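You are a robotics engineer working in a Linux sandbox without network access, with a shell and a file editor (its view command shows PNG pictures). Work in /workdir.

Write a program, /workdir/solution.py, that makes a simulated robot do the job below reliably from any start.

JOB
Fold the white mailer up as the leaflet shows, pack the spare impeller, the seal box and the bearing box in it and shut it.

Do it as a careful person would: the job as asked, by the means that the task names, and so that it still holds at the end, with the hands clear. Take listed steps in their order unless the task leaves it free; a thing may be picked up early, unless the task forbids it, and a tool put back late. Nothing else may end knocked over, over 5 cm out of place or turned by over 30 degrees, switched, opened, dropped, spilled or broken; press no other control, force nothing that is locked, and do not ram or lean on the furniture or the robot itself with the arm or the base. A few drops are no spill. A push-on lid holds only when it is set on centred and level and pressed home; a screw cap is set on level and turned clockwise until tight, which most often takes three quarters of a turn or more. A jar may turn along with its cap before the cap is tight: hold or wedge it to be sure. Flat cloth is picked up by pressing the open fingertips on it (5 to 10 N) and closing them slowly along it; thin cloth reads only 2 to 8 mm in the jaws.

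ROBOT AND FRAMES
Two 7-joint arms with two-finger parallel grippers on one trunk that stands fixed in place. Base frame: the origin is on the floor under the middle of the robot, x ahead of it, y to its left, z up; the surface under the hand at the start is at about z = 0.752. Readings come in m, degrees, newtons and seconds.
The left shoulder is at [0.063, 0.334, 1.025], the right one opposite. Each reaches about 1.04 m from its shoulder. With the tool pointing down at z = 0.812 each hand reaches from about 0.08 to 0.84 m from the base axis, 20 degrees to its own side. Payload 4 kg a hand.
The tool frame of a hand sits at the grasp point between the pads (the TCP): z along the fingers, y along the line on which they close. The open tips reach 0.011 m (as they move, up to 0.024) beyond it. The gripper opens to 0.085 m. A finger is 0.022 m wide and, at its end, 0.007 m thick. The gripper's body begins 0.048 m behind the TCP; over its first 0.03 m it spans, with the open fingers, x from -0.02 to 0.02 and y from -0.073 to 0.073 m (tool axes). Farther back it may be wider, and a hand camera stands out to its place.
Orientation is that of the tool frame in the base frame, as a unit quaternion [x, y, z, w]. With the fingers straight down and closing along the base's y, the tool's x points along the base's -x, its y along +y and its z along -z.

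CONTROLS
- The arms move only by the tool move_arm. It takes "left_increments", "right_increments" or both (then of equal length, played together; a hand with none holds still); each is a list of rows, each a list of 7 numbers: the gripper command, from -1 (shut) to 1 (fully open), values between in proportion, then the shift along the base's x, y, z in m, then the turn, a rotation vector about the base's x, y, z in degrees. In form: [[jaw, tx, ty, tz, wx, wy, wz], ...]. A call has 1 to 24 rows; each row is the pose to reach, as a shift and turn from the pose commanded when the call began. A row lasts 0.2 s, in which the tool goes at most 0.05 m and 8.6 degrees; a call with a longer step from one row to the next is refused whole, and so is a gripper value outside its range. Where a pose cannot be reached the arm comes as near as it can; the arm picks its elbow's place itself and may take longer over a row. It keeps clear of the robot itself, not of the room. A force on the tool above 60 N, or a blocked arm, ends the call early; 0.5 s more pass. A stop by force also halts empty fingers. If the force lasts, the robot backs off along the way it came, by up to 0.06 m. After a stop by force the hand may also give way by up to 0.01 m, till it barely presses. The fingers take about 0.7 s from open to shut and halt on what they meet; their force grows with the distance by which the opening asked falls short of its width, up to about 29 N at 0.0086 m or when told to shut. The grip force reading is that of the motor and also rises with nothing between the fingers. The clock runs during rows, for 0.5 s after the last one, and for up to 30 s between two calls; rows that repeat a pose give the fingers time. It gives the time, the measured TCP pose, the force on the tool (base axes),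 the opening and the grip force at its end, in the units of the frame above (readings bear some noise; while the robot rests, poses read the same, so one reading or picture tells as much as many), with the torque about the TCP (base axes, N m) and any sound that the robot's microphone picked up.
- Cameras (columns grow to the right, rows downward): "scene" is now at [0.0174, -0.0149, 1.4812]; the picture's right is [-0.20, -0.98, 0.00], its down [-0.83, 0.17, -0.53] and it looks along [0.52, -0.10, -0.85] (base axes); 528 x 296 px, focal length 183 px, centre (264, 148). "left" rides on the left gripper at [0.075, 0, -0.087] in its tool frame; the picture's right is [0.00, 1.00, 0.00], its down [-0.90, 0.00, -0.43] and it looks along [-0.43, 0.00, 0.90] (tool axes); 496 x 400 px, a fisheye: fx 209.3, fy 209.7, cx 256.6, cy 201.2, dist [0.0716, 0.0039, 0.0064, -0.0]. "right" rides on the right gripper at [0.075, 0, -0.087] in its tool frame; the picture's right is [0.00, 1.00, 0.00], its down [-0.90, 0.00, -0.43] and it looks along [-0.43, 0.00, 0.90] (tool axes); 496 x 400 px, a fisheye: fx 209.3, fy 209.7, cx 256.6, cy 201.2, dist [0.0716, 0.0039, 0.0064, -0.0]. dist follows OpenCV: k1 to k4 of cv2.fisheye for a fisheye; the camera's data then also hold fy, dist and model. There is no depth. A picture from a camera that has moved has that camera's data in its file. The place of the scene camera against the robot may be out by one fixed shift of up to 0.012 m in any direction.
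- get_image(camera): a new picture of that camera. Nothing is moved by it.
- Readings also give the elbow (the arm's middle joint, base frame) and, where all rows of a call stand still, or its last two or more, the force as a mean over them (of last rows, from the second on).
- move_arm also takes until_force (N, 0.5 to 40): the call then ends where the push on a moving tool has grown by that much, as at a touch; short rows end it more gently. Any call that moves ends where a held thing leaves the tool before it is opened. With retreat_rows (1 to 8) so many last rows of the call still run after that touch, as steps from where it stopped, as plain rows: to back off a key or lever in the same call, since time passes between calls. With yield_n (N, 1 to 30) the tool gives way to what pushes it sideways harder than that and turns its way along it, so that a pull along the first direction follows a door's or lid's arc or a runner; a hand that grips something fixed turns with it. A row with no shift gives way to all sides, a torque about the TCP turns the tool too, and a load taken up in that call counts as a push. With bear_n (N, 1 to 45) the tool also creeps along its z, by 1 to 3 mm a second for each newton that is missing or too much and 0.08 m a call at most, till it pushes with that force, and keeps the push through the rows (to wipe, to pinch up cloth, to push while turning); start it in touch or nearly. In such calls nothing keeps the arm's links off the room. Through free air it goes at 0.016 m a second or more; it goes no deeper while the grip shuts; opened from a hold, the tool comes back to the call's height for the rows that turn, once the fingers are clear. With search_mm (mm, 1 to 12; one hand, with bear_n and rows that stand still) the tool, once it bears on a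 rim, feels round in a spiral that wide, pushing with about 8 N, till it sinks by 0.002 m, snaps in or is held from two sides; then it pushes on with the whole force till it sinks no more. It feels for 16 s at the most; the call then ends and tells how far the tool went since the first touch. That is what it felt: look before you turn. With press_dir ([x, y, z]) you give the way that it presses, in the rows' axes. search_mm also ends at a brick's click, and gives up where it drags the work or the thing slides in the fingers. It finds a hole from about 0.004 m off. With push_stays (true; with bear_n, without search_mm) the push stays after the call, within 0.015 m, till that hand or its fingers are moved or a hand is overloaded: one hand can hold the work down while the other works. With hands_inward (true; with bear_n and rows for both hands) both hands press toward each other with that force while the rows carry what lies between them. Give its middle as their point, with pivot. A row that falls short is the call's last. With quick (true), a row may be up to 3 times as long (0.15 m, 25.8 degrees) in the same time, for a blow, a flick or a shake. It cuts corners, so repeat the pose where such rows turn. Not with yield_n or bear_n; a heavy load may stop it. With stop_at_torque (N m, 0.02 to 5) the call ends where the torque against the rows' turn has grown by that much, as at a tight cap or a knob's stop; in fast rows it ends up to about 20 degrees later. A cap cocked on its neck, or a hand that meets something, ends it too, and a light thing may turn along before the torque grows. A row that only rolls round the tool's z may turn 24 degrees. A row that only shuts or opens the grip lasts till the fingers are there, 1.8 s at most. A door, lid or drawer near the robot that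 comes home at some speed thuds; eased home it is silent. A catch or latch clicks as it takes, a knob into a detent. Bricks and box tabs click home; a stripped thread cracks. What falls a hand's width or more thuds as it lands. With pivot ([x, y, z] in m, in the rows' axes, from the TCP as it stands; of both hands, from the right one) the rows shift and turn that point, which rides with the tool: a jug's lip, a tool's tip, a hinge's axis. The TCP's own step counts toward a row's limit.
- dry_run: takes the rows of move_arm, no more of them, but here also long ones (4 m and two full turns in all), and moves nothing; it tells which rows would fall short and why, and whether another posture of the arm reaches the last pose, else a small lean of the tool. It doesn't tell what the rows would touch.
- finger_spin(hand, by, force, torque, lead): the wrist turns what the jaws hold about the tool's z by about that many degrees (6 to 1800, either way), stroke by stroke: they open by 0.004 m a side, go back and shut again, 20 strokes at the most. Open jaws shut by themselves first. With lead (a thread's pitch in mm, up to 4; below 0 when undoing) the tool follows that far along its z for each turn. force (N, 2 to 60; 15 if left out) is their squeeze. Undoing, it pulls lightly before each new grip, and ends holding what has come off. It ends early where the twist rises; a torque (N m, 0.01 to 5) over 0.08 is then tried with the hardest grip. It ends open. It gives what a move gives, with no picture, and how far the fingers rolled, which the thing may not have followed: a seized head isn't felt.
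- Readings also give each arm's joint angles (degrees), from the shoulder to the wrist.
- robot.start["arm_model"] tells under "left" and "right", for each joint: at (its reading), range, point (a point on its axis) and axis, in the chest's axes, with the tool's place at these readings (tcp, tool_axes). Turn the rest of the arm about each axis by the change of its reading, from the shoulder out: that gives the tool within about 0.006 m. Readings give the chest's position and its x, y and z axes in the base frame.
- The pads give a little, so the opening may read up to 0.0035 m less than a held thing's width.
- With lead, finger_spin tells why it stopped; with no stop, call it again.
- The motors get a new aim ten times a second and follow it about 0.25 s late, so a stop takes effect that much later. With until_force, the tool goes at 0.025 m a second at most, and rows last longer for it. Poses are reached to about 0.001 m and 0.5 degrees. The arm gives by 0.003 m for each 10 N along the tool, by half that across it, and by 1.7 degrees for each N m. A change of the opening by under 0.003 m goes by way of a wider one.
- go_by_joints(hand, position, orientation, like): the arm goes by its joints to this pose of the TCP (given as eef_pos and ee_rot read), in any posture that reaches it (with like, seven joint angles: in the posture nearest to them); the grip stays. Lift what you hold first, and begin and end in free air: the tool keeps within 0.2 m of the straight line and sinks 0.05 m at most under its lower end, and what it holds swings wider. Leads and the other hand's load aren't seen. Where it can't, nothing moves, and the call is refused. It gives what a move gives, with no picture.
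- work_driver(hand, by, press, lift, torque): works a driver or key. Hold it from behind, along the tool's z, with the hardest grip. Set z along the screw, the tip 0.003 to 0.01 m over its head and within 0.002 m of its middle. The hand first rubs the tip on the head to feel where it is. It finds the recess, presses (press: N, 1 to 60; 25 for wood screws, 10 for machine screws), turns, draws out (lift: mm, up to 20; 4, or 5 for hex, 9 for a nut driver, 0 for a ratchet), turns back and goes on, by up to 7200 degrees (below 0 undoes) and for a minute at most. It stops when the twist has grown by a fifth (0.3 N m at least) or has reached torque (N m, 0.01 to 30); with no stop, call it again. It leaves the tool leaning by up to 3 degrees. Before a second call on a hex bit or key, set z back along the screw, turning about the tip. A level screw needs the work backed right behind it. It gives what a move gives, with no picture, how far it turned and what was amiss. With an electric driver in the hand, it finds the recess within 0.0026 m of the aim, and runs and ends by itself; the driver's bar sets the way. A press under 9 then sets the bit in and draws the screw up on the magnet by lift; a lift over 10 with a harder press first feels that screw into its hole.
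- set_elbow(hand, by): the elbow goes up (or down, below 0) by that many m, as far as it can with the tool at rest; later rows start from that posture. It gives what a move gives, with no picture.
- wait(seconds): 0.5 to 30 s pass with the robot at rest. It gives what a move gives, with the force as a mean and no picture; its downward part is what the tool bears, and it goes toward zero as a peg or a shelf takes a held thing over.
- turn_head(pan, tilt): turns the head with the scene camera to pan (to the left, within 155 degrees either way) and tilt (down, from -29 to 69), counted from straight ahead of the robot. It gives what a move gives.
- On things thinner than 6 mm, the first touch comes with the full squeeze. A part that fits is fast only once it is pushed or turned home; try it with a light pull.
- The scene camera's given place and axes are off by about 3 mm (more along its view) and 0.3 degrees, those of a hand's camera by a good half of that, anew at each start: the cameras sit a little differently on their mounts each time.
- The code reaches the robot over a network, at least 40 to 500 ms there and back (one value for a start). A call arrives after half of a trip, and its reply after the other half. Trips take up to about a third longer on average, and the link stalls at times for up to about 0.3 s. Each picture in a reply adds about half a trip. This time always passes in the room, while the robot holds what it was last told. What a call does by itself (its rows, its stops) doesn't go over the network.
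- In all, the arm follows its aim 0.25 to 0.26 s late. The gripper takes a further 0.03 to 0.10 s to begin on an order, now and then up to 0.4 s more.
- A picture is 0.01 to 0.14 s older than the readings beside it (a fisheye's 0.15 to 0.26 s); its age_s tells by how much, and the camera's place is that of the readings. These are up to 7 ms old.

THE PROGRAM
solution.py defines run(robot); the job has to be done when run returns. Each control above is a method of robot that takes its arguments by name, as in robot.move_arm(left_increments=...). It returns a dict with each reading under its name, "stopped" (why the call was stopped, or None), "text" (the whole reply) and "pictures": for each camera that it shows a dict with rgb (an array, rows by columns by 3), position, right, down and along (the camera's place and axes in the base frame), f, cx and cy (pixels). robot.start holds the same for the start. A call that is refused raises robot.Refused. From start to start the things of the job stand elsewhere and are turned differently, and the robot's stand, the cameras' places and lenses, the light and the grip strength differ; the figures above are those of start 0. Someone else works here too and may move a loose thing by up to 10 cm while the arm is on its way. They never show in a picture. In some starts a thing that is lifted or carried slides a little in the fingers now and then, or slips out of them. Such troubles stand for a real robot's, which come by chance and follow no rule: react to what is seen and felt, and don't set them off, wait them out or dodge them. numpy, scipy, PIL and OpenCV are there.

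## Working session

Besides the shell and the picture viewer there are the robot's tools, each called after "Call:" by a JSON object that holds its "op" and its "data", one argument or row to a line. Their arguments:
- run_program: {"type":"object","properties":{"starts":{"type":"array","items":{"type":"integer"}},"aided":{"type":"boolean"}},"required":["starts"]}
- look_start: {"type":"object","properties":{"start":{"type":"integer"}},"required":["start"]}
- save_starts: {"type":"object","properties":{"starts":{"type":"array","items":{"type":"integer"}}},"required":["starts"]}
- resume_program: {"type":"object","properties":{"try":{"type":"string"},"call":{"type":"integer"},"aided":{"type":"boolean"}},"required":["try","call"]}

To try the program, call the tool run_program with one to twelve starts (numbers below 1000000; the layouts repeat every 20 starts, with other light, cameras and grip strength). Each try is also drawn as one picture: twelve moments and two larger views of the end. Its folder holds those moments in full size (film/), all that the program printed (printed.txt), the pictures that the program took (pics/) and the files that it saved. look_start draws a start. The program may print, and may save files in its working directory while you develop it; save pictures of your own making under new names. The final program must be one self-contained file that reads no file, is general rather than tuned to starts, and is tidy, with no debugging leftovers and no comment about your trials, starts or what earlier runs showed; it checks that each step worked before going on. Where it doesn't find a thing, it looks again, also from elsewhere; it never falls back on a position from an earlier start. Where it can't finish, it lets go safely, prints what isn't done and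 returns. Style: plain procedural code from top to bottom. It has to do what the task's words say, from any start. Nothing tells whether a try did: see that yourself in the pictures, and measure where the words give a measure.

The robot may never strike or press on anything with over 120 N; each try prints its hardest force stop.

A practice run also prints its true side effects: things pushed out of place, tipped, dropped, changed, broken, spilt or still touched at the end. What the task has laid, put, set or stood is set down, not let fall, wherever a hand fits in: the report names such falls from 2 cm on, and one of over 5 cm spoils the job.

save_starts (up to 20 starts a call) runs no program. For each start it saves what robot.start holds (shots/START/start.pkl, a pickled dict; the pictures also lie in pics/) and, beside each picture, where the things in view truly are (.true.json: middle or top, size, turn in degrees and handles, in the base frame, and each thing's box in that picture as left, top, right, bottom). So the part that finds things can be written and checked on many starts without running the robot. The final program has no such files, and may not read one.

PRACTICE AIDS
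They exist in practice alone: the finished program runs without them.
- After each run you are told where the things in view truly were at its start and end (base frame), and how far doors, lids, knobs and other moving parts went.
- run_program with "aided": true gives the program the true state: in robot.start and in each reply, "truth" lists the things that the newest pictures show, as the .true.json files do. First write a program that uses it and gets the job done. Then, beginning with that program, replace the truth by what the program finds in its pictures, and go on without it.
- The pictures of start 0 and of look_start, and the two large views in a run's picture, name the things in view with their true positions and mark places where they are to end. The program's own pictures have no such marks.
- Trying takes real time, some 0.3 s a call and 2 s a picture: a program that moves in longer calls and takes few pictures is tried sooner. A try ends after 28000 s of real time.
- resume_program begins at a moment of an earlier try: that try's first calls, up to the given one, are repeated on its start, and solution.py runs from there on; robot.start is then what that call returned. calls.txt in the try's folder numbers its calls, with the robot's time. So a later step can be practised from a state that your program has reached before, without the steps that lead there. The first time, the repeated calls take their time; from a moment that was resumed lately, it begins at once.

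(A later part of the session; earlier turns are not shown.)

```bash
cd /workdir && ls && ls runs | tail -15 && cat src/h_main.py
```

```text
dev
pics
runs
shots
solution.py
src
start0
064_start137
065_start137
066_start42
067_start42
068_start137
069_start140
069_start141
069_start142
069_start143
069_start144
069_start145
069_start146
069_start147
069_start148
069_start149
# ---------------------------------------------------------------- the job

def put_back():
    """Set a part that is still in the fingers down where it was picked up."""
    hand, at, height, width, lean = state["carried"]
    if abs(opening(hand) - width) < 7:
        q = part_pose(at, height + 25, width, lean, 12)
        state[hand] = measured(hand, q[6])
        if np.linalg.norm(state[hand][:2] - q[:2]) > 20:
            move_one(hand, [np.r_[p[:2], TABLE + 100, p[3:]] for p in (state[hand], q)] + [q], step=30)
        move_one(hand, part_pose(at, height - 1, width, lean, 12), step=5, until_force=6)
        move_one(hand, shifted(hand, (0, 0, 1), width + 16), hold=3)
    state["carried"] = None


def withdraw():
    """Let go and draw each hand back along its own axis, then up and out to its side."""
    pause(0.5)
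    if state["carried"]:
        put_back()
    for hand in HANDS:
        gap = state[hand][6]
        state[hand] = measured(hand, gap)
        state["adrift"].add(hand)
        if gap == 0 and opening(hand) > 1:
            move_one(hand, shifted(hand, (0, 0, 0), 25), hold=3)
    for s in (1, -1):
        hand = hands_of(s)[0]
        q = state[hand].copy()
        q[:3] -= attitude(q).apply([0, 0, 70 * (q[2] < TABLE + 250)])
        high = np.r_[q[:2], max(q[2], TABLE + (270 if state["folds"].get("back", 0) > 30 else 150)), q[3:]]
        aside = np.r_[lookout(s)[:2], high[2], lookout(s)[3:]]
        try:
            move_one(hand, [q, high, aside], step=30)
        except Trouble:
            settle_arm(hand, aside)
        state[hand] = measured(hand, 0)
        state["adrift"].discard(hand)


def attempt(step, *args, tries=3):
    """Do a step that checks itself; after trouble, take the hands away and begin it again."""
    for left in reversed(range(tries)):
        try:
            return step(*args)
        except Trouble as trouble:
            if not left:
                raise
            print(f"trying again, because {trouble}")
            withdraw()


def lay_out():
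    """Bring the blank square in front of the robot, with the parts out of its way."""
    for _ in range(4):
        find_parts(list(PARTS))
        locate([see(hand) for hand in HANDS])
        route = route_to_work()
        clear_the_way(route)
        if np.all(np.abs(route[0] - route[-1]) < (13, 30, 6)):
            return
        slide_blank(route[1])
    raise Trouble("the blank could not be slid into place")


def fold(action, args, done, *failed, clicks=0):
    """Make a fold until the pictures show the crease angles done, not those of a failed one."""
    clicks += state["clicks"]
    for _ in range(3):
        try:
            action(*args)
        except Trouble as trouble:
            print(f"looking again, because {trouble}")
            withdraw()
        look((done, *failed))
        if state["clicks"] >= clicks and all(state["folds"][name] > angle - 18 for name, angle in done.items()):
            return
    raise Trouble("a fold did not stay")


def pack_parts():
    """Pack the parts one by one; after each, look into the box. What is lost on the way is sought again."""
    for _ in range(10):
        name = next(name for name in PACKING if name not in state["packed"])
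        try:
            if name not in state["parts"]:
                find_parts([name])
            pack(name)
        except Trouble as trouble:
            print(f"looking again, because {trouble}")
            withdraw()
        state["parts"].pop(name, None)
        look()
        state["packed"] |= attempt(tidy_inside, -1)
        if len(state["packed"]) == len(PACKING):
            return
    raise Trouble("not all parts could be packed")


def close_box():
    """Crease the tuck and shut the lid, until the pictures show it level."""
    lid = tuck = 0
    for _ in range(6):
        try:
            hold_rim()
            if lid < 22:
                crease_tuck(lid, tuck)
                lower_lid()
                press_lid()
            elif lid < 70:
                raise_lid()
            else:
                press_lid()
        except Trouble as trouble:
            print(f"looking again, because {trouble}")
            withdraw()
        lid, tuck = measure_lid()
        if lid > 70 and lid_is_level():
            return
    raise Trouble("the lid is not shut")


def do_job(undone):
    """All the steps in the leaflet's order; each is struck off the list once it is seen to hold."""
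    attempt(survey)
    attempt(lay_out, tries=5)
    look()
    fold(fold_front, (), {"front": 88}, *({"front": a} for a in (5, 30, 60)))
    fold(fold_back, (), {"back": 88}, *({"back": a} for a in (3, 20, 40, 62)))
    undone.remove("front and back walls")
    for s in (1, -1):
        ears = [{("back ear", s): a, ("front ear", s): b} for a in (88, 0) for b in (88, 0)]
        fold(fold_ears, (s,), *ears)
    undone.remove("ears")
    for s in (1, -1):
        walls = [{("outer", s): a, ("top", s): b, ("inner", s): c}
                 for a, b, c in ((90, 84, 96), (55, 50, 60), (45, 5, 5), (3, 0, 0))]
        fold(fold_side, (s,), *walls, clicks=1)
    undone.remove("side walls")
    pack_parts()
    undone.remove("packing")
    look()
    for s in (1, -1):
        fold(fold_wing, (s,), *({("wing", s): a} for a in (89, 0)))
    undone.remove("wings")
    close_box()


def run(robot):
    state.clear()
    state.update(robot=robot, reading=robot.start, adrift=set(HANDS), clicks=0, mounts={}, folds={}, parts={},
                 packed=set(), carried=None, blocked=[], box=np.array([450.0, 0.0, -90.0]))
    for hand in HANDS:
        state[hand] = measured(hand, min(opening(hand), 85))
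    undone = ["front and back walls", "ears", "side walls", "packing", "wings", "lid"]
    try:
        do_job(undone)
        print("the mailer is folded, packed and shut")
    except (Trouble, robot.Refused) as trouble:
        print(f"stopped, because {trouble}; not done: {', '.join(undone)}")
        try:
            withdraw()
        except (Trouble, robot.Refused) as trouble:
            print(f"the hands could not be drawn clear, because {trouble}")
```

```bash
cd /workdir && cat runs/069_start146/printed.txt; tail -30 runs/069_start146/calls.txt | cut -c1-260; ls runs/069_start146 runs/069_start146/film
```

```text
trying again, because the spare impeller has moved
stopped, because the left hand fell 533 mm short; not done: front and back walls, ears, side walls, packing, wings, lid
the hands could not be drawn clear, because the left hand fell 538 mm short
6 22.7 s get_image
7 23.2 s get_image
8 27.4 s move_arm
9 27.7 s get_image
10 28.1 s get_image
11 34.3 s move_arm
12 34.6 s get_image
13 35.1 s get_image
14 41.3 s move_arm
15 43.4 s go_by_joints
16 45.3 s go_by_joints
17 46.7 s move_arm
18 47.0 s get_image
19 47.5 s get_image
20 48.0 s get_image
21 49.1 s get_image
22 49.5 s get_image
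23 51.6 s move_arm
24 52.0 s get_image
25 52.5 s get_image
26 56.3 s move_arm
27 56.6 s get_image
28 58.3 s wait
29 63.4 s move_arm
30 66.5 s move_arm
31 68.4 s move_arm
32 69.6 s wait
33 71.0 s move_arm
34 72.2 s move_arm
35 74.0 s move_arm
runs/069_start146:
calls.txt
film
film.png
pics
printed.txt
solution.py

runs/069_start146/film:
00_0s.png
01_21s.png
02_22s.png
03_28s.png
04_34s.png
05_41s.png
06_47s.png
07_53s.png
08_58s.png
09_64s.png
10_70s.png
11_74s.png
```

View /workdir/runs/069_start146/film.png

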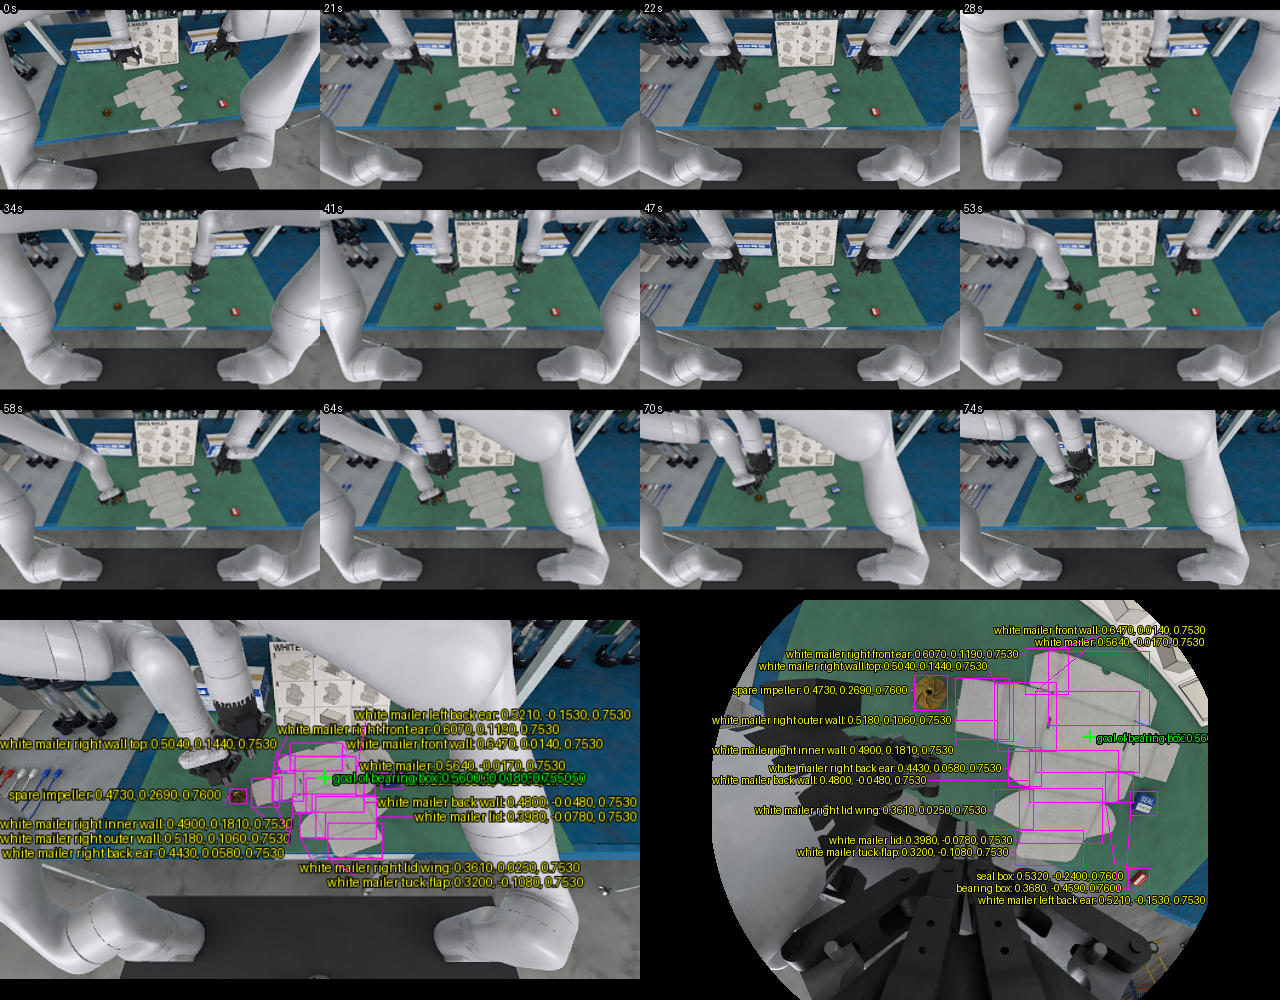

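```bash
cd /workdir && wc -l src/*.py && cat src/a_*.py src/b_*.py
```

```text
   56 src/a_head.py
   78 src/b_shape.py
  238 src/c_vision.py
  244 src/d_motion.py
  138 src/e_look.py
  354 src/f_parts.py
  340 src/g_fold.py
  164 src/h_main.py
 1612 total
"""Fold the white mailer, pack the three spares in it and shut it.

Lengths are in mm and angles in degrees. The box frame has its origin on the
table under the middle of the mailer's floor, u to the right, v toward the lid
and z up. A side s is +1 for the right and -1 for the left.
"""
import cv2
import numpy as np
from scipy.spatial.transform import Rotation

TABLE = 752.0
HALF = 1.35             # half the thickness of the card
WALL_V = 51.4           # creases of the front and back walls
WALL_U = 93.4           # creases of the side walls
RIM = 76.0              # height of the lid's hinge
LID = 99.7              # from the lid's hinge to the tuck's crease
HANDS = ("left", "right")
PARTS = {"spare impeller": (56, 56), "seal box": (56, 42), "bearing box": (44, 44)}
PART_HEIGHT = 16.0

state = {}


class Trouble(Exception):
    """A step did not work."""


def sind(a):
    return np.sin(np.radians(a))


def cosd(a):
    return np.cos(np.radians(a))


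def wrap(a, period=360):
    return (a + period / 2) % period - period / 2


def turned(p, a):
    """Points or vectors turned about the vertical."""
    p = np.array(p, float)
    p[..., :2] = p[..., :2] @ [[cosd(a), sind(a)], [-sind(a), cosd(a)]]
    return p


def to_base(p, place=None):
    x, y, yaw = state["box"] if place is None else place
    return turned(p, yaw) + [x, y, TABLE][:np.shape(p)[-1]]


def to_box(p, place=None):
    x, y, yaw = state["box"] if place is None else place
    return turned(np.array(p) - [x, y, TABLE][:np.shape(p)[-1]], -yaw)


# ---------------------------------------------------------------- shapes

def mirrored(half):
    return half + [(-u, v) for u, v in reversed(half)]


def mailer_panels():
    """name: (parent, point on the crease, crease axis, outline on the flat blank)"""
    ear = [(90, 55), (134, 55), (138, 59), (138, 109), (113, 122.5), (90, 124)]
    wing = [(81.5, 127.5), (100, 131), (118, 141), (135, 155), (148.5, 170), (148.5, 196), (81.5, 219.5)]
    panels = {
        "floor": (None, None, None, mirrored([(WALL_U, -WALL_V), (WALL_U, WALL_V)])),
        "front": ("floor", (0, -WALL_V), (-1, 0), mirrored([(90, -126), (90, -WALL_V)])),
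        "back": ("floor", (0, WALL_V), (1, 0), mirrored([(90, WALL_V), (90, 125.8)])),
        "lid": ("back", (0, 125.8), (1, 0), mirrored([(82.5, 125.8), (82.5, 225.5)])),
        "tuck": ("lid", (0, 225.5), (1, 0), mirrored([(78, 225.5), (78, 275), (72, 289), (58, 295)])),
    }
    for s in (1, -1):
        for name, parent, crease, outline in (
                ("back ear", "back", 90, ear),
                ("front ear", "front", 90, [(u, -v) for u, v in ear]),
                ("outer", "floor", WALL_U, [(WALL_U, -53.5), (168, -53.5), (168, 53.5), (WALL_U, 53.5)]),
                ("top", ("outer", s), 168, [(168, -49), (175, -49), (175, 49), (168, 49)]),
                ("inner", ("top", s), 175, [(175, -49), (248.5, -46), (248.5, 46), (175, 49)]),
                ("wing", "lid", 81.5, wing)):
            panels[name, s] = (parent, (s * crease, 0), (0, -s), [(s * u, v) for u, v in outline])
    return panels


def rim_points(outline, half, step):
    """Points along an outline on both faces of a slab, each with a second point just ahead of it."""
    corners = np.array(outline, float)
    points, ahead = [], []
    for a, b in zip(corners, np.roll(corners, -1, 0)):
        length = np.linalg.norm(b - a)
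        n = max(1, round(length / step))
        points.append(a + np.outer(np.arange(n) + 0.5, b - a) / n)
        ahead.append(points[-1] + (b - a) / length)
    return np.array([[np.c_[np.vstack(p), np.full(len(np.vstack(p)), z)] for z in (-half, half)]
                     for p in (points, ahead)])


PANELS = mailer_panels()
RIMS = {name: rim_points(panel[3], HALF, 4) for name, panel in PANELS.items()}


def mailer_shape(values):
    """The slabs of the mailer in the base frame, from its place and the angles of its creases."""
    frames = {}
    for name, (parent, pivot, axis, _) in PANELS.items():
        if parent is None:
            frames[name] = turned(np.eye(3), values["yaw"]).T, np.array([values["x"], values["y"], TABLE + HALF])
            continue
        axes, origin = frames[parent]
        fold = cv2.Rodrigues(np.r_[axis, 0.0] * np.radians(values.get(name, 0)))[0]
        pivot = np.r_[pivot, 0.0]
        frames[name] = axes @ fold, origin + axes @ (pivot - fold @ pivot)
    return [RIMS[name] @ axes.T + origin for name, (axes, origin) in frames.items()]


def box_shape(changes=None):
    """The mailer as it is thought to stand."""
    return mailer_shape({**state["folds"], **dict(zip(("x", "y", "yaw"), state["box"])), **(changes or {})})


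def part_outline(name):
    a, b = np.array(PARTS[name]) / 2
    if name == "spare impeller":
        return np.array([(a * cosd(t), a * sind(t)) for t in range(0, 360, 10)])
    return np.array(mirrored([(a, -b), (a, b)]))


def draw_blank(image, pixels, value=1):
    """Fill the flat blank into a map; pixels turns box points into its columns and rows."""
    for panel in PANELS.values():
        cv2.fillPoly(image, [np.int32(np.round(pixels(np.array(panel[3], float)) * 16))], value, shift=4)
```

```bash
cd /workdir && cat src/d_*.py src/e_*.py
```

```text
# ---------------------------------------------------------------- moving
# A hand's pose is [fingertips x, y, z, lean toward x, toward y, roll, opening] in the base frame.

UPRIGHT = Rotation.from_quat([0, 1, 0, 0])
DOWN = (0, 0, -1)


def hands_of(s):
    """The hand on side s and the other one."""
    return ("right", "left")[::s]


def tip_length(gap):
    """How far the fingertips reach beyond the TCP at an opening."""
    return (np.sqrt(57.1 ** 2 - (gap / 2 - 5) ** 2) - 43) * 0.94 + 11


def attitude(q):
    lean = Rotation.from_rotvec([-q[4], q[3], 0], degrees=True)
    return lean * Rotation.from_euler("z", q[5], degrees=True) * UPRIGHT


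def tcp(q):
    return q[:3] - attitude(q).apply([0, 0, tip_length(q[6])])


def shoulder(hand):
    return np.array([60.0, 335.0 if hand == "left" else -335.0, 1025.0])


def shoulder_to_wrist(hand, q):
    return tcp(q) - attitude(q).apply([0, 0, 309.5]) - shoulder(hand)


def in_reach(hand, q):
    return 268 < np.linalg.norm(shoulder_to_wrist(hand, q)) < 712


def eased(hand, q):
    """A pose leaned about its fingertips as far as it takes to keep the arm from its full stretch or fold."""
    q = np.array(q, float)
    for _ in range(8):
        arm = shoulder_to_wrist(hand, q)
        excess = np.linalg.norm(arm) - np.clip(np.linalg.norm(arm), 256, 720)
        q[3:5] -= np.clip(excess / 5, -2.5, 2.5) * arm[:2] / np.linalg.norm(arm[:2])
    return q


def as_pose(tips, rotation, gap, near_roll):
    up = -rotation.apply([0, 0, 1])
    lean = up[:2] / (np.hypot(*up[:2]) + 1e-9) * np.degrees(np.arccos(min(up[2], 1)))
    leaning = Rotation.from_rotvec([-lean[1], lean[0], 0], degrees=True)
    roll = (leaning.inv() * rotation * UPRIGHT.inv()).as_rotvec(degrees=True)[2]
    return np.r_[tips, lean, near_roll + wrap(roll - near_roll), gap]


def direction(d):
    return turned(d, state["box"][2]) / np.linalg.norm(d)


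def pose(point, lean=(0, 0), roll=0, gap=0, against=None, place=None):
    """The fingertips at a point of the box frame; at roll 0 the jaws close along u, camera in front.

    With against, the corner of the tips that leads in that direction is level with the point.
    """
    yaw = (state["box"] if place is None else place)[2]
    q = np.r_[to_base(point, place), turned(lean, yaw), roll + yaw + 90, gap]
    if against is not None:
        n = turned(against, yaw) / np.linalg.norm(against)
        local = np.abs(attitude(q).inv().apply(n))
        q[:3] -= n * (11 * local[0] + (7 + gap / 2) * local[1])
    return q


def on_panel(point, normal, lean, roll=0):
    """The shut fingertips pushing a panel along its normal, at a point of its middle plane."""
    normal = np.array(normal)
    return pose(np.array(point) - HALF * normal, lean, roll, against=normal)


def swung(q, pivot, axis, angle):
    """A pose carried round an axis of the box frame."""
    turn = Rotation.from_rotvec(direction(axis) * angle, degrees=True)
    centre = to_base(pivot)
    return as_pose(centre + turn.apply(q[:3] - centre), turn * attitude(q), q[6], q[5])


def shifted(hand, by, gap=None):
    q = state[hand].copy()
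    q[:3] += turned(by, state["box"][2])
    q[6] = q[6] if gap is None else gap
    return q


def opening(hand):
    return state["reading"][hand + "_finger_gap"] * 1000


def force(hand):
    return turned(state["reading"][hand + "_ft_force"], -state["box"][2])


def measured(hand, gap):
    reading = state["reading"]
    rotation = Rotation.from_quat(reading[hand + "_ee_rot"])
    tips = np.array(reading[hand + "_eef_pos"]) * 1000 + rotation.apply([0, 0, tip_length(gap)])
    return as_pose(tips, rotation, gap, state[hand][5] if hand in state else 0)


def tips_at(hand):
    return to_box(measured(hand, np.clip(opening(hand), 0, 85))[:3])


def between(a, b, step, turn):
    """Rows from the poses a to the poses b, none longer than step and turn."""
    def fits(rows):
        return all(np.linalg.norm(tcp(p) - tcp(q)) <= 49
                   and np.degrees((attitude(p) * attitude(q).inv()).magnitude()) <= turn
                   for path in rows.values() for p, q in zip(path, path[1:]))

    n = max(max((np.linalg.norm(b[h][:3] - a[h][:3]) + 0.4 * np.linalg.norm(b[h][3:5] - a[h][3:5])) / step,
                np.linalg.norm(b[h][3:6] - a[h][3:6]) / turn, 1) for h in b)
    n = int(np.ceil(n - 1e-6))
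    while not fits({h: np.linspace(a[h], b[h], n + 1) for h in b}):
        n += 1
    return [{h: a[h] + (b[h] - a[h]) * k / n for h in b} for k in range(1, n + 1)]


def send(rows, options):
    """One call of move_arm. Gives the reason for a stop, or None."""
    increments = {
        hand + "_increments": [
            np.r_[np.clip(row[hand][6] / 42.5 - 1, -1, 1), (tcp(row[hand]) - tcp(state[hand])) / 1000,
                  (attitude(row[hand]) * attitude(state[hand]).inv()).as_rotvec(degrees=True)].tolist()
            for row in rows] for hand in rows[0]}
    reply = state["reading"] = state["robot"].move_arm(**increments, **options)
    state["clicks"] += "heard: click" in reply["text"]
    stopped = reply["stopped"]
    for hand, q in rows[-1].items():
        if stopped:
            q = rows[stopped_row(stopped, len(rows)) - 1][hand]
        state[hand] = q
        here = measured(hand, q[6])
        off = np.linalg.norm(here[:3] - q[:3])
        slack = 40 if hand in state["adrift"] else 7 + np.linalg.norm(force(hand))
        if stopped or "bear_n" in options or off > slack:
            state[hand] = here
            state["adrift"].add(hand)
            if not stopped and "bear_n" not in options:
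                stopped = f"the {hand} hand fell {off:.0f} mm short"
        elif hand in state["adrift"] and np.linalg.norm(force(hand)) < 3 and q[2] > TABLE + 15:
            state[hand] = here if off > 1.5 else q
            state["adrift"].discard(hand)
    return stopped


def stopped_row(text, count):
    words = text.replace(":", " ").split()
    number = words[words.index("row") + 1] if "row" in words[:-1] else ""
    return min(int(number), count) if number.isdigit() else count


def move(left=None, right=None, step=45, turn=8.4, hold=0, carrying=False, **options):
    """Take one or both hands through their poses, in step with each other.

    Gives False where a touch that was asked for ended the move.
    """
    goals = {hand: [eased(hand, q) for q in np.atleast_2d(goal)]
             for hand, goal in zip(HANDS, (left, right)) if goal is not None}
    rows = [{hand: state[hand] for hand in goals}]
    for k in range(max(len(goal) for goal in goals.values())):
        rows += between(rows[-1], {hand: goal[min(k, len(goal) - 1)] for hand, goal in goals.items()}, step, turn)
    rows = rows[1:] + rows[-1:] * hold
    for _ in range(60):
        if not rows:
            return True
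        stopped = send(rows[:24], options)
        if not stopped:
            rows = rows[24:]
        elif "left the tool" in stopped and not carrying:
            row = stopped_row(stopped, len(rows[:24]))
            rows = between(state, rows[row - 1], step, turn) + rows[row:]
        elif "until_force" in options and "left the tool" not in stopped:
            return False
        else:
            raise Trouble(stopped)
    raise Trouble("a move kept stopping")


def move_one(hand, goal, **options):
    return move(**{hand: goal}, **options)


def move_pair(s, near=None, far=None, **options):
    """Move the hand on side s (near) and the other one (far)."""
    return move(**dict(zip(hands_of(s), (near, far))), **options)


def settle_arm(hand, q):
    """Go to a pose in free air by the joints, with the elbow up and out."""
    roll = 145 - q[5] if hand == "left" else 145 + q[5]
    q = np.r_[tcp(q) + attitude(q).apply([0, 0, tip_length(state[hand][6])]), q[3:6], state[hand][6]]
    try:
        state["reading"] = state["robot"].go_by_joints(
            hand=hand, position=(tcp(q) / 1000).tolist(), orientation=attitude(q).as_quat().tolist(),
            like=[-10, 30, -50, 88, 22, 76, float(np.clip(roll, -170, 170))])
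        state[hand] = q
        state["adrift"].discard(hand)
    except state["robot"].Refused:
        move_one(hand, q)


def pause(seconds):
    state["reading"] = state["robot"].wait(seconds=seconds)


def landing(point, lean, roll=0, gap=0):
    """An eased descent onto a point."""
    return [pose(np.add(point, (0, 0, rise)), lean, roll, gap, DOWN) for rise in (45, 22, 9, 3, 0)]


def press(hand, newtons, height):
    """Hold the work down with a hand until that hand next moves."""
    move_one(hand, state[hand], hold=3, bear_n=newtons, press_dir=list(DOWN), push_stays=True)
    if abs(tips_at(hand)[2] - height) > 8:
        raise Trouble("the holding hand did not land on the card")


def release(hand, by=(0, 0, 35)):
    move_one(hand, shifted(hand, by))
    state[hand] = measured(hand, state[hand][6])
    state["adrift"].discard(hand)


def pinch(hand, q):
    move_one(hand, q, hold=3)
    check_pinch(hand)


def check_pinch(hand):
    if not 1.0 < opening(hand) < 6.5:
        raise Trouble("the card is not in the fingers")


# ---------------------------------------------------------------- finding things

def lookout(s, v=70):
    return pose((240 * s, v, 180))


def look_around(width=270):
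    """Pictures of the whole table from all three cameras."""
    for s in (-1, 1):
        settle_arm(hands_of(s)[0], pose((width * s, 0, 260), place=(430, 0, -90)))
    move(left=shifted("left", (0, 0, 0), 0), right=shifted("right", (0, 0, 0), 0), hold=2)
    return [see(camera) for camera in ("scene", *HANDS)]


def fit_mailer(views, place, folds, extra=None):
    spread = {"x": 20, "y": 20, "yaw": 8, **dict.fromkeys(folds, 5), **(extra or {})}
    return fit(views, mailer_shape, {**folds, **dict(zip(("x", "y", "yaw"), place))}, spread)


def survey():
    """Find the mat and the blank, and calibrate the hand cameras on the blank."""
    state["reading"] = state["robot"].turn_head(pan=0, tilt=58)
    for width in (270, 380, 200):
        views = look_around(width)
        state["mat"] = measure_mat(views)
        place = search_mailer(views[0], {}, range(-180, 180, 4))
        values, count, share = fit_mailer(views[1:], place, {})
        if count > 150 and share > 0.3:
            break
    else:
        raise Trouble("the mailer was not found")
    middle = to_base((0, 60), place)
    over = (min(middle[0], 560), middle[1], -90)
    close = []
    for v, roll in ((40, 0), (-60, 180)):
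        move(left=pose((-150, v, 150), roll=roll, place=over), right=pose((150, v, 150), roll=-roll, place=over))
        close += [see(hand) for hand in HANDS]
    mounts = {(hand, k): 1.5 if k < 3 else 0.2 for hand in HANDS for k in range(6)}
    values, count, share = fit_mailer(views[1:] + close, place, {}, mounts)
    if share < 0.85:
        raise Trouble("the mailer did not lie still")
    state["mounts"] = {hand: np.array([values[hand, k] for k in range(6)]) for hand in HANDS}
    state["box"] = np.array([values["x"], values["y"], values["yaw"]])
    state["mat"] = measure_mat(views[1:])
    move(left=pose((-200, 0, 150), place=over), right=pose((200, 0, 150), place=over))


def locate(views, options=({},)):
    """Measure the mailer's place and folds in pictures; where it has been moved, search for it.

    Of the options, each a set of crease angles that the last step may have left, the best is kept.
    """
    def best_fit(place):
        fits = [fit_mailer(views, place, {**state["folds"], **option}) for option in options]
        return max(fits, key=lambda result: result[1] * result[2])

    values, count, share = best_fit(state["box"])
    if share < 0.7 or count < 60:
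        yaws = state["box"][2] + (np.arange(-60, 61, 4) if state["folds"] else np.arange(-180, 180, 4))
        found = best_fit(search_mailer(see("scene"), state["folds"], yaws))
        values, count, share = max((values, count, share), found, key=lambda result: result[1])
    if share < 0.5 or count < 40:
        raise Trouble("the mailer is not as expected")
    state["box"] = np.array([values["x"], values["y"], wrap(values["yaw"] + 90) - 90])
    state["folds"].update({name: values[name] for name in options[0]})
    for name in options[0]:
        if name[0] in ("front ear", "back ear", "wing"):
            state["folds"].update({wall: values[wall] for wall in ("front", "back")})
            state["folds"][name] = flap_angle(views[name[1] > 0], name)


def look_from(spots):
    """Pictures from both hands at their lookouts beside the mailer, at each v in spots."""
    views = []
    for v in spots:
        move(left=lookout(-1, v), right=lookout(1, v))
        for s in (-1, 1):
            settle_arm(hands_of(s)[0], lookout(s, v))
        views += [see(hand) for hand in HANDS]
    return views


def look(options=({},), spots=(70,)):
    """Locate the mailer from beside it, if need be first from high above. Gives the pictures."""
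    views = look_from(spots)
    try:
        locate(views, options)
    except Trouble:
        locate(look_around()[1:], options)
        views = look_from(spots)
        locate(views, options)
    return views


def measure_lid():
    """The angles of the lid and the tuck at which the mailer's silhouette covers most card and least mat."""
    stages = [dict(lid=lid, tuck=tuck) for lid, tuck in ((91, 88), (45, 55), (-7, 56), (0, 0))]
    views = look(stages, spots=(-40, 70))
    front, right, left = state["mat"]
    mat = np.array([(front, right), (front, left), (front + 490, left), (front + 490, right)])
    mat = rim_points(mat, 0, 30)[0, 0] + [0, 0, TABLE]
    worth = [np.where(view["green"] > 0.6, -2, covered(view, [mat]) & (view["rgb"].mean(2) > 60)) for view in views]

    def filled(angles):
        faces = [slab[0, 0] for slab in box_shape(dict(zip(("lid", "tuck"), angles)))]
        return sum(values[covered(view, faces)].sum() for view, values in zip(views, worth))

    return max(((lid, tuck) for lid in range(91, -20, -6) for tuck in range(90, -1, -10)), key=filled)


def lid_is_level():
    """Whether pictures from just above the rim fit the lid better shut than ajar."""
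    move(left=pose((-210, 60, 80), (-50, 0)), right=pose((210, 60, 80), (50, 0)), hold=2)
    views = [see(hand) for hand in HANDS]
    move(left=lookout(-1), right=lookout(1))
    scores = [np.prod(fit_mailer(views, state["box"], {**state["folds"], "lid": lid, "tuck": 161 - 0.8 * lid},
                                 {"lid": 0.05, "back": 0.3})[1:]) for lid in (91, 81, 77, 73)]
    return np.argmax(scores) == 0


def on_mat(margin):
    front, right, left = state["mat"]
    x, y = GRID[..., 0], GRID[..., 1]
    return (x > front + margin) & (x < front + 490 - margin) & (y > right + margin) & (y < left - margin)


def find_parts(names):
    """The rough places of parts on the table."""
    for width in (270, 400, 170):
        views = look_around(width)
        found = {name: search_part(views, name, on_mat(12)) for name in names}
        state["parts"].update({name: np.r_[place, 0] for name, (score, place) in found.items() if score > 0.1})
        names = [name for name, (score, _) in found.items() if score <= 0.1]
        if not names:
            return
    raise Trouble("not found: " + ", ".join(names))
```

```bash
cd /workdir && cat src/f_*.py
```

```text
# ---------------------------------------------------------------- handling the parts

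PARKING_LEANS = (0, 15, -15)


def part_pose(place, height, gap, lean=0, squeeze=0):
    """The jaws across a part at (x, y, roll), the lowest corner of the tips at a height."""
    q = pose((0, 0, height), (0, -lean), 0, gap, DOWN, (place[0], place[1], place[2] - 90))
    q[:2] += turned((0, (PART_HEIGHT / 2 - 4) * np.tan(np.radians(lean))), place[2] - 90)
    q[:3] += attitude(q).apply([0, 0, tip_length(gap - squeeze) - tip_length(gap)])
    q[6] -= squeeze
    return q


def hand_for(name):
    return "left" if state["parts"][name][1] > state["box"][1] else "right"


def hand_clearance(q):
    """How far the gripper's body and camera keep from the mailer and from what stands behind the mat."""
    balls = np.array([(0, -55, -55, 22), (0, 55, -55, 22), (81, 0, -100, 20), (0, 0, -130, 55),
                      (55, -30, -153, 28), (55, 30, -153, 28), (0, 0, -210, 45)], float)
    centres = tcp(q) + attitude(q).apply(balls[:, :3])
    card = np.concatenate(box_shape(), axis=2)[0, 0]
    apart = np.linalg.norm(centres[:, None] - card, axis=-1).min(1)
    return (np.minimum(apart, state["mat"][0] + 510 - centres[:, 0]) - balls[:, 3]).min()


def finger_room(name, roll, width):
    """How far the fingers, opened round a part, keep from the other parts."""
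    corners = mirrored([(width / 2 + out, along) for out in (8, 17) for along in (-15, -5, 5, 15)])
    fingers = to_base(corners, (*state["parts"][name][:2], roll - 90))
    others = [np.float32(to_base(part_outline(key), place)) for key, place in state["parts"].items() if key != name]
    return min([30] + [-cv2.pointPolygonTest(other, tuple(point), True) for other in others for point in fingers])


def best_grip(name, leans, lengthwise):
    """The roll, width and lean within reach with which the hand keeps clearest, or None."""
    hand, place = hand_for(name), state["parts"][name]
    way = 1 if hand == "left" else -1
    grips = []
    for turn in range(0, 360, 15 if name == "spare impeller" else 90):
        width = PARTS[name][turn % 180 != 0]
        roll = way * ((way * (place[2] + turn + 90) + 15) % 360 - 15)
        room = finger_room(name, roll, width)
        blocked = any(np.linalg.norm(at[:2] - place[:2]) < 6 and abs(wrap(at[2] - roll, 180)) < 30
                      for at in state["blocked"])
        if room < 3 or blocked or abs(roll) > 285 or (lengthwise and width != PARTS[name][0]):
            continue
        for lean in leans:
            poses = [part_pose((*place[:2], roll), height, width + 16, lean) for height in (2, 60)]
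            clear = min(map(hand_clearance, poses))
            if clear > 10 and all(in_reach(hand, q) for q in poses):
                grips.append((room + min(clear, 30) - 0.03 * abs(roll - 30 * way) - 0.2 * abs(lean), roll, width, lean))
    return max(grips)[1:] if grips else None


def sight_part(name, share=0.6):
    """Measure a part in a close picture. Gives how far it lies from where it was thought to be."""
    place = state["parts"][name]
    view = see(hand_for(name))
    score, near = search_part([view], name, on_mat(0) & (np.linalg.norm(GRID - place[:2], axis=-1) < 150))
    if score < 0.1:
        raise Trouble(f"the {name} is not where it was seen")
    exact = measure_part(view, name, near, share)
    state["parts"][name] = np.r_[near, 0] if exact is None else exact
    return np.inf if exact is None else np.linalg.norm(exact[:2] - place[:2])


def sight_neighbours(name):
    """Measure the other parts that lie close to a part."""
    view = see(hand_for(name))
    close = on_mat(12) & (np.linalg.norm(GRID - state["parts"][name][:2], axis=-1) < 110)
    for other in set(state["parts"]) - {name}:
        score, near = search_part([view], other, close)
        exact = measure_part(view, other, near) if score > 0.1 else None
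        if exact is not None:
            state["parts"][other] = exact


def standoff(name):
    """The spot nearest to a part over which a hand can turn clear of the standing lid."""
    u, v = to_box(state["parts"][name][:2])
    return to_base((np.copysign(max(abs(u), 235), u) if state["folds"] else u, v))


def rub(hand, depth, by):
    """Lower the shut fingertips onto a part's top, draw them along with a light push and lift them."""
    bearing = dict(bear_n=5, press_dir=list(DOWN))
    move_one(hand, shifted(hand, (0, 0, -depth)), step=5, until_force=3)
    move_one(hand, state[hand], hold=3, **bearing)
    move_one(hand, shifted(hand, np.r_[by, 0]), step=5, **bearing)
    release(hand)


def lay_flat(name):
    """If a part stands on its edge, tip it over, away from the mailer."""
    hand = hand_for(name)
    view = see(hand)
    for upright in (1, 0):
        place = measure_part(view, name, state["parts"][name], axes=(1 - upright, 2, upright))
        if place is not None:
            break
    else:
        return
    spot, top = to_box(place[:2]), PARTS[name][upright]
    s = np.sign(spot[0])
    away = turned((0, 1), place[2] - state["box"][2])
    away *= np.sign(away @ (s, -spot[1] / 200))
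    poses = [pose((*(spot - np.clip(lean, (-5, -9), (5, 9))), top + 12), lean, against=DOWN)
             for lean in ((20 * s, 0), (35 * s, 0), (35 * s, -30), (35 * s, 30))]
    q = max(poses, key=lambda q: min(25, hand_clearance(q)))
    move_one(hand, [np.r_[standoff(name), TABLE + 110, q[3:]], q])
    rub(hand, 17, 24 * away)
    state["parts"][name][:2] = to_base(spot + away * (top + PART_HEIGHT) / 2)
    move_one(hand, np.r_[standoff(name), TABLE + 110, q[3:]])


def approach(name):
    """Bring a hand over a part, or as near as it reaches upright, and measure the part and its neighbours."""
    for height in (130, 80, 110, 70):
        hand = hand_for(name)
        arm = standoff(name) - shoulder(hand)[:2]
        spot = shoulder(hand)[:2] + arm * np.clip(np.linalg.norm(arm), 300, 660) / np.linalg.norm(arm)
        move_one(hand, [part_pose((*spot, 0), rise, 76) for rise in (150, height)])
        moved = sight_part(name)
        if moved < 30:
            sight_neighbours(name)
            return
        if moved == np.inf and state["folds"] and name != "spare impeller":
            lay_flat(name)
    raise Trouble(f"the {name} could not be measured")


def pick(name, roll, width, lean, centred=False):
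    """Grip a part and lift it a little. Gives the hand and the height of its fingertips on the part."""
    hand = hand_for(name)
    move_one(hand, [part_pose((*standoff(name), roll), 110, 76, lean),
                    part_pose((*state["parts"][name][:2], roll), 55, 76, lean)])
    yaw = state["parts"][name][2]
    if sight_part(name) > 12:
        raise Trouble(f"the {name} has moved")
    roll += wrap(state["parts"][name][2] - yaw, 90) * (name != "spare impeller")
    at = (*state["parts"][name][:2], roll)
    blank = np.zeros(GRID.shape[:2], np.uint8)
    draw_blank(blank, lambda p: map_pixels(to_base(p)))
    beside_card = not state["folds"] and blank[np.linalg.norm(GRID - at[:2], axis=-1) < width / 2 + 22].any()
    height = 4.0 if beside_card else 1.5
    move_one(hand, [part_pose(at, rise, width + 16, lean) for rise in (45, 26)])
    if not move_one(hand, part_pose(at, height, width + 16, lean), step=5, until_force=8):
        state["blocked"].append(np.array(at))
        raise Trouble(f"a finger came down on something at the {name}")
    state["carried"] = (hand, at, height, width, lean)
    move_one(hand, [part_pose(at, height, width, lean, squeeze) for squeeze in (-6, 2, 12)], hold=3)
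    if centred and 8 < sight_part(name, 0.35) < np.inf:
        raise Trouble(f"the {name} is not in the middle of the fingers")
    move_one(hand, part_pose(at, height + 9, width, lean, 12), step=5, carrying=True)
    check_grip(hand, name, width)
    move_one(hand, shifted(hand, (0, 0, 11)), carrying=True)
    return hand, height


def check_grip(hand, name, width):
    if abs(opening(hand) - width) > 7:
        raise Trouble(f"the {name} is not in the fingers")


def set_down(hand, name, at, height, width, lean, spare):
    """Lower a held part until it stands, then open the jaws by spare."""
    check_grip(hand, name, width)
    move_one(hand, part_pose(at, height - 1, width, lean, 12), step=5, until_force=6, carrying=True)
    rest = state[hand][2] - part_pose(at, height, width, lean, 12)[2]
    move_one(hand, part_pose(at, height + max(rest, 0) + 0.5, width + spare, lean), hold=3)
    state["carried"] = None


def low_route(name, end, height, width, lean):
    """Poses that carry a held part level to (x, y, roll), bowed outward till the hand clears the mailer."""
    hand = hand_for(name)
    start = np.r_[state["parts"][name][:2], state[hand][5]]
    way = end - start
    outward = direction((1 if hand == "right" else -1, 0, 0))
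    shares = np.linspace(0, 1, 5 + int(abs(way[2]) / 20))[1:]
    routes = [[part_pose(start + way * (t ** 0.7, t ** 0.7, t) + outward * bow * sind(180 * t ** 0.7),
                         height, width, lean, 12) for t in shares] for bow in range(0, 101, 20)]
    return max(routes, key=lambda poses: min(25, *map(hand_clearance, poses)))


def push_forward(name):
    """Push a part that lies close beside the mailer toward the front, with the shut fingertips."""
    hand, place = hand_for(name), state["parts"][name]
    u, v = to_box(place[:2])
    s = np.sign(u)
    behind = to_box(to_base(part_outline(name), place))[:, 1].max() + 18
    end = behind - 11 - max(v + 50, 20)

    def tips(out, v, height):
        return pose((u + s * out, v, height), (43 * s, 0), -270 * s, against=DOWN)

    move_one(hand, [tips(130, behind, 130), tips(60, behind, 30), tips(45, behind, 10), tips(30, behind, 4)])
    if move_one(hand, tips(3, behind, 4), step=5, until_force=6):
        move_one(hand, tips(3, end, 4), step=5, until_force=10)
        place[:2] = to_base((u, tips_at(hand)[1] - (behind - 11 - v)))
    move_one(hand, [shifted(hand, by) for by in ((0, 6, 1), (50 * s, 6, 10), (130 * s, 6, 130))])


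def carry_aside(name):
    """Carry a part low over the table to the nearest free spot that is easy to reach."""
    hand = hand_for(name)
    reach = np.linalg.norm(GRID - shoulder(hand)[:2], axis=-1)
    free = on_mat(55) & (state["room"] > 80) & (reach > 370) & (reach < 600) & (GRID[..., 1] * shoulder(hand)[1] > 0)
    for other, place in state["parts"].items():
        free &= (np.linalg.norm(GRID - place[:2], axis=-1) > 115) | (other == name)
    grip = best_grip(name, PARKING_LEANS, False)
    if grip is None or not free.any():
        raise Trouble(f"the {name} cannot be moved aside")
    roll, width, lean = grip
    start = state["parts"][name][:2]

    def clearance(spot):
        way = [(start + share * (spot - start), 22) for share in (0.25, 0.5, 0.75)] + [(spot, 2), (spot, 60)]
        return min(18, *(hand_clearance(part_pose((*p, roll), rise, width, lean)) for p, rise in way))

    nearest = np.argsort(np.linalg.norm(GRID[free] - start, axis=1))
    spot = max(GRID[free][nearest[:1500:50]], key=clearance)
    hand, height = pick(name, *grip)
    at = (*spot, state[hand][5])
    move_one(hand, part_pose(at, height + 20, width, lean, 12), step=30, carrying=True)
    set_down(hand, name, at, height, width, lean, 16)
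    state["parts"][name] = np.r_[spot, state["parts"][name][2]]
    move_one(hand, [part_pose(at, rise, width + 16, lean) for rise in (10, 95)] + [part_pose((*spot, 0), 150, 76)])


def park(name):
    """Move a part aside. Where the fingers have no room, first move its neighbour or push it from the mailer."""
    approach(name)
    if best_grip(name, PARKING_LEANS, False) is None:
        place = state["parts"][name][:2]
        close = [key for key, other in state["parts"].items() if key != name and np.linalg.norm(other[:2] - place) < 75]
        if close:
            approach(close[0])
            carry_aside(close[0])
        elif state["folds"] and abs(to_box(place)[0]) < 200:
            push_forward(name)
        approach(name)
    carry_aside(name)


def clear_the_way(route):
    """Move those parts aside that lie where the blank or the hands will pass, or too close together."""
    busy = np.zeros(GRID.shape[:2], np.uint8)
    for a, b in zip(route, route[1:]):
        for place in np.linspace(a, b, 25):
            draw_blank(busy, lambda p: map_pixels(to_base(p, place)))
    for area in (mirrored([(290, -20), (290, 5)]), mirrored([(180, -90), (180, 260)])):
        cv2.fillPoly(busy, [np.int32(map_pixels(to_base(area, route[-1])))], 1)
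    state["room"] = cv2.distanceTransform(1 - busy, cv2.DIST_L2, 5) * CELL
    for _ in range(8):
        parts = state["parts"]
        room = {name: sample(state["room"], map_pixels([[place]]))[0, 0] for name, place in parts.items()}
        crowded = [a for a in parts for b in parts if a != b and np.linalg.norm(parts[a][:2] - parts[b][:2]) < 90]
        in_the_way = [name for name in parts if room[name] < 55] or crowded
        if not in_the_way:
            return
        park(max(in_the_way, key=room.get))
    raise Trouble("the parts could not be moved aside")


# For each part: its place on the box's floor, the u at which it is set down, and the hand's lean.
PACKING = {"spare impeller": ((-48, 18), -14, 18), "seal box": ((48, -21), 14, 0), "bearing box": ((19, 25), 19, 20)}


def look_inside(s):
    """Look straight down into the box. Gives the places of the parts in it, in the box frame."""
    hand = hands_of(s)[0]
    move_one(hand, [pose((150 * s, -30, 150), roll=-45 * s), pose((75 * s, -20, 115), roll=-90 * s)])
    view = see(hand)
    found = {}
    for name in PARTS:
        score, near = search_part([view], name, (np.abs(to_box(GRID)) < (75, 40)).all(-1))
        if score > 0.1:
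            exact = measure_part(view, name, near)
            place = np.r_[near, state["box"][2]] if exact is None else exact
            found[name] = np.r_[to_box(place[:2]), place[2] - state["box"][2]]
    return found


def drag(hand, start, by):
    """Slide a part over the box's floor with the lowest corner of the shut fingertips on its top."""
    def tips(place, height):
        lean = np.array([-0.35 * place[0], -np.clip(0.75 * place[1] + 3, 0, 20)])
        return pose((*(place - np.clip(lean, (-5, -9), (5, 0))), height), lean, against=DOWN)

    move_one(hand, [tips(start, height) for height in (115, 60, 45)])
    rub(hand, 33, by * (1 + 1.5 / np.linalg.norm(by)))
    move_one(hand, tips(start + by, 115))


def tidy_inside(s):
    """Check that the packed parts lie clear of the wings, the tuck and the free places. Gives their names."""
    for _ in range(5):
        found = look_inside(s)
        errors = {}
        for name, place in found.items():
            room = (77, 44) - np.abs(turned(part_outline(name), place[2])).max(0)
            error = np.clip(PACKING[name][0], -room, room + (0, 4)) - place[:2]
            if PACKING[name][0][1] > 0:
                error[1] = max(error[1], 0)
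            if np.any(np.abs(error) > 4):
                errors[name] = error
        if not errors:
            break
        name = max(errors, key=lambda name: np.linalg.norm(errors[name]))
        drag(hands_of(s)[0], found[name][:2], errors[name])
    move_pair(s, [pose((150 * s, -30, 150), roll=-45 * s), lookout(s)])
    return set(found)


def pack(name):
    """Set a part down on the box's floor and push it to its side."""
    (end, v), u, lean = PACKING[name]
    approach(name)
    if best_grip(name, (lean,), True) is None:
        park(name)
        approach(name)
    grip = best_grip(name, (lean,), True)
    if grip is None:
        raise Trouble(f"the {name} is out of reach")
    width = grip[1]
    hand, height = pick(name, *grip, centred=True)
    s = 1 if hand == "right" else -1

    def at(u):
        return (*to_base((u, v)), state["box"][2] + 90)

    def held(u, rise):
        return part_pose(at(u), height + rise, width, lean, 12)

    move_one(hand, low_route(name, at(260 * s), height + 20, width, lean) + [held(225 * s, 20)], step=35, carrying=True)
    check_grip(hand, name, width)
    move_one(hand, [held(185 * s, 92), held(u + 20 * s, 92), held(u, 88), held(u, 76), held(u, 28)], carrying=True)
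    set_down(hand, name, at(u), height + 2 * HALF, width, lean, 8)
    on_floor = tips_at(hand)[2] < height + 10 + 11 * sind(lean)
    move_one(hand, part_pose(at(u), 30 if on_floor else 45, width + 8, lean), step=10)
    if end != u and on_floor:
        back = -np.sign(end) * (width / 2 + 11.5)
        move_one(hand, part_pose(at(u), 30, 0, lean), hold=3)
        move_one(hand, [part_pose(at(u + back * 1.12), rise, 0, lean) for rise in (30, 22)], step=12)
        if move_one(hand, part_pose(at(u + back * 1.12), 4.5, 0, lean), step=5, until_force=5):
            move_one(hand, part_pose(at(end + back), 4.5, 0, lean), step=5, until_force=8)
        move_one(hand, [shifted(hand, (np.sign(back) * 4, 0, rise)) for rise in (1, 26)])
    move_one(hand, [part_pose(at(0), 110, state[hand][6], lean), part_pose(at(150 * s), 150, 0, lean), lookout(s)])
```

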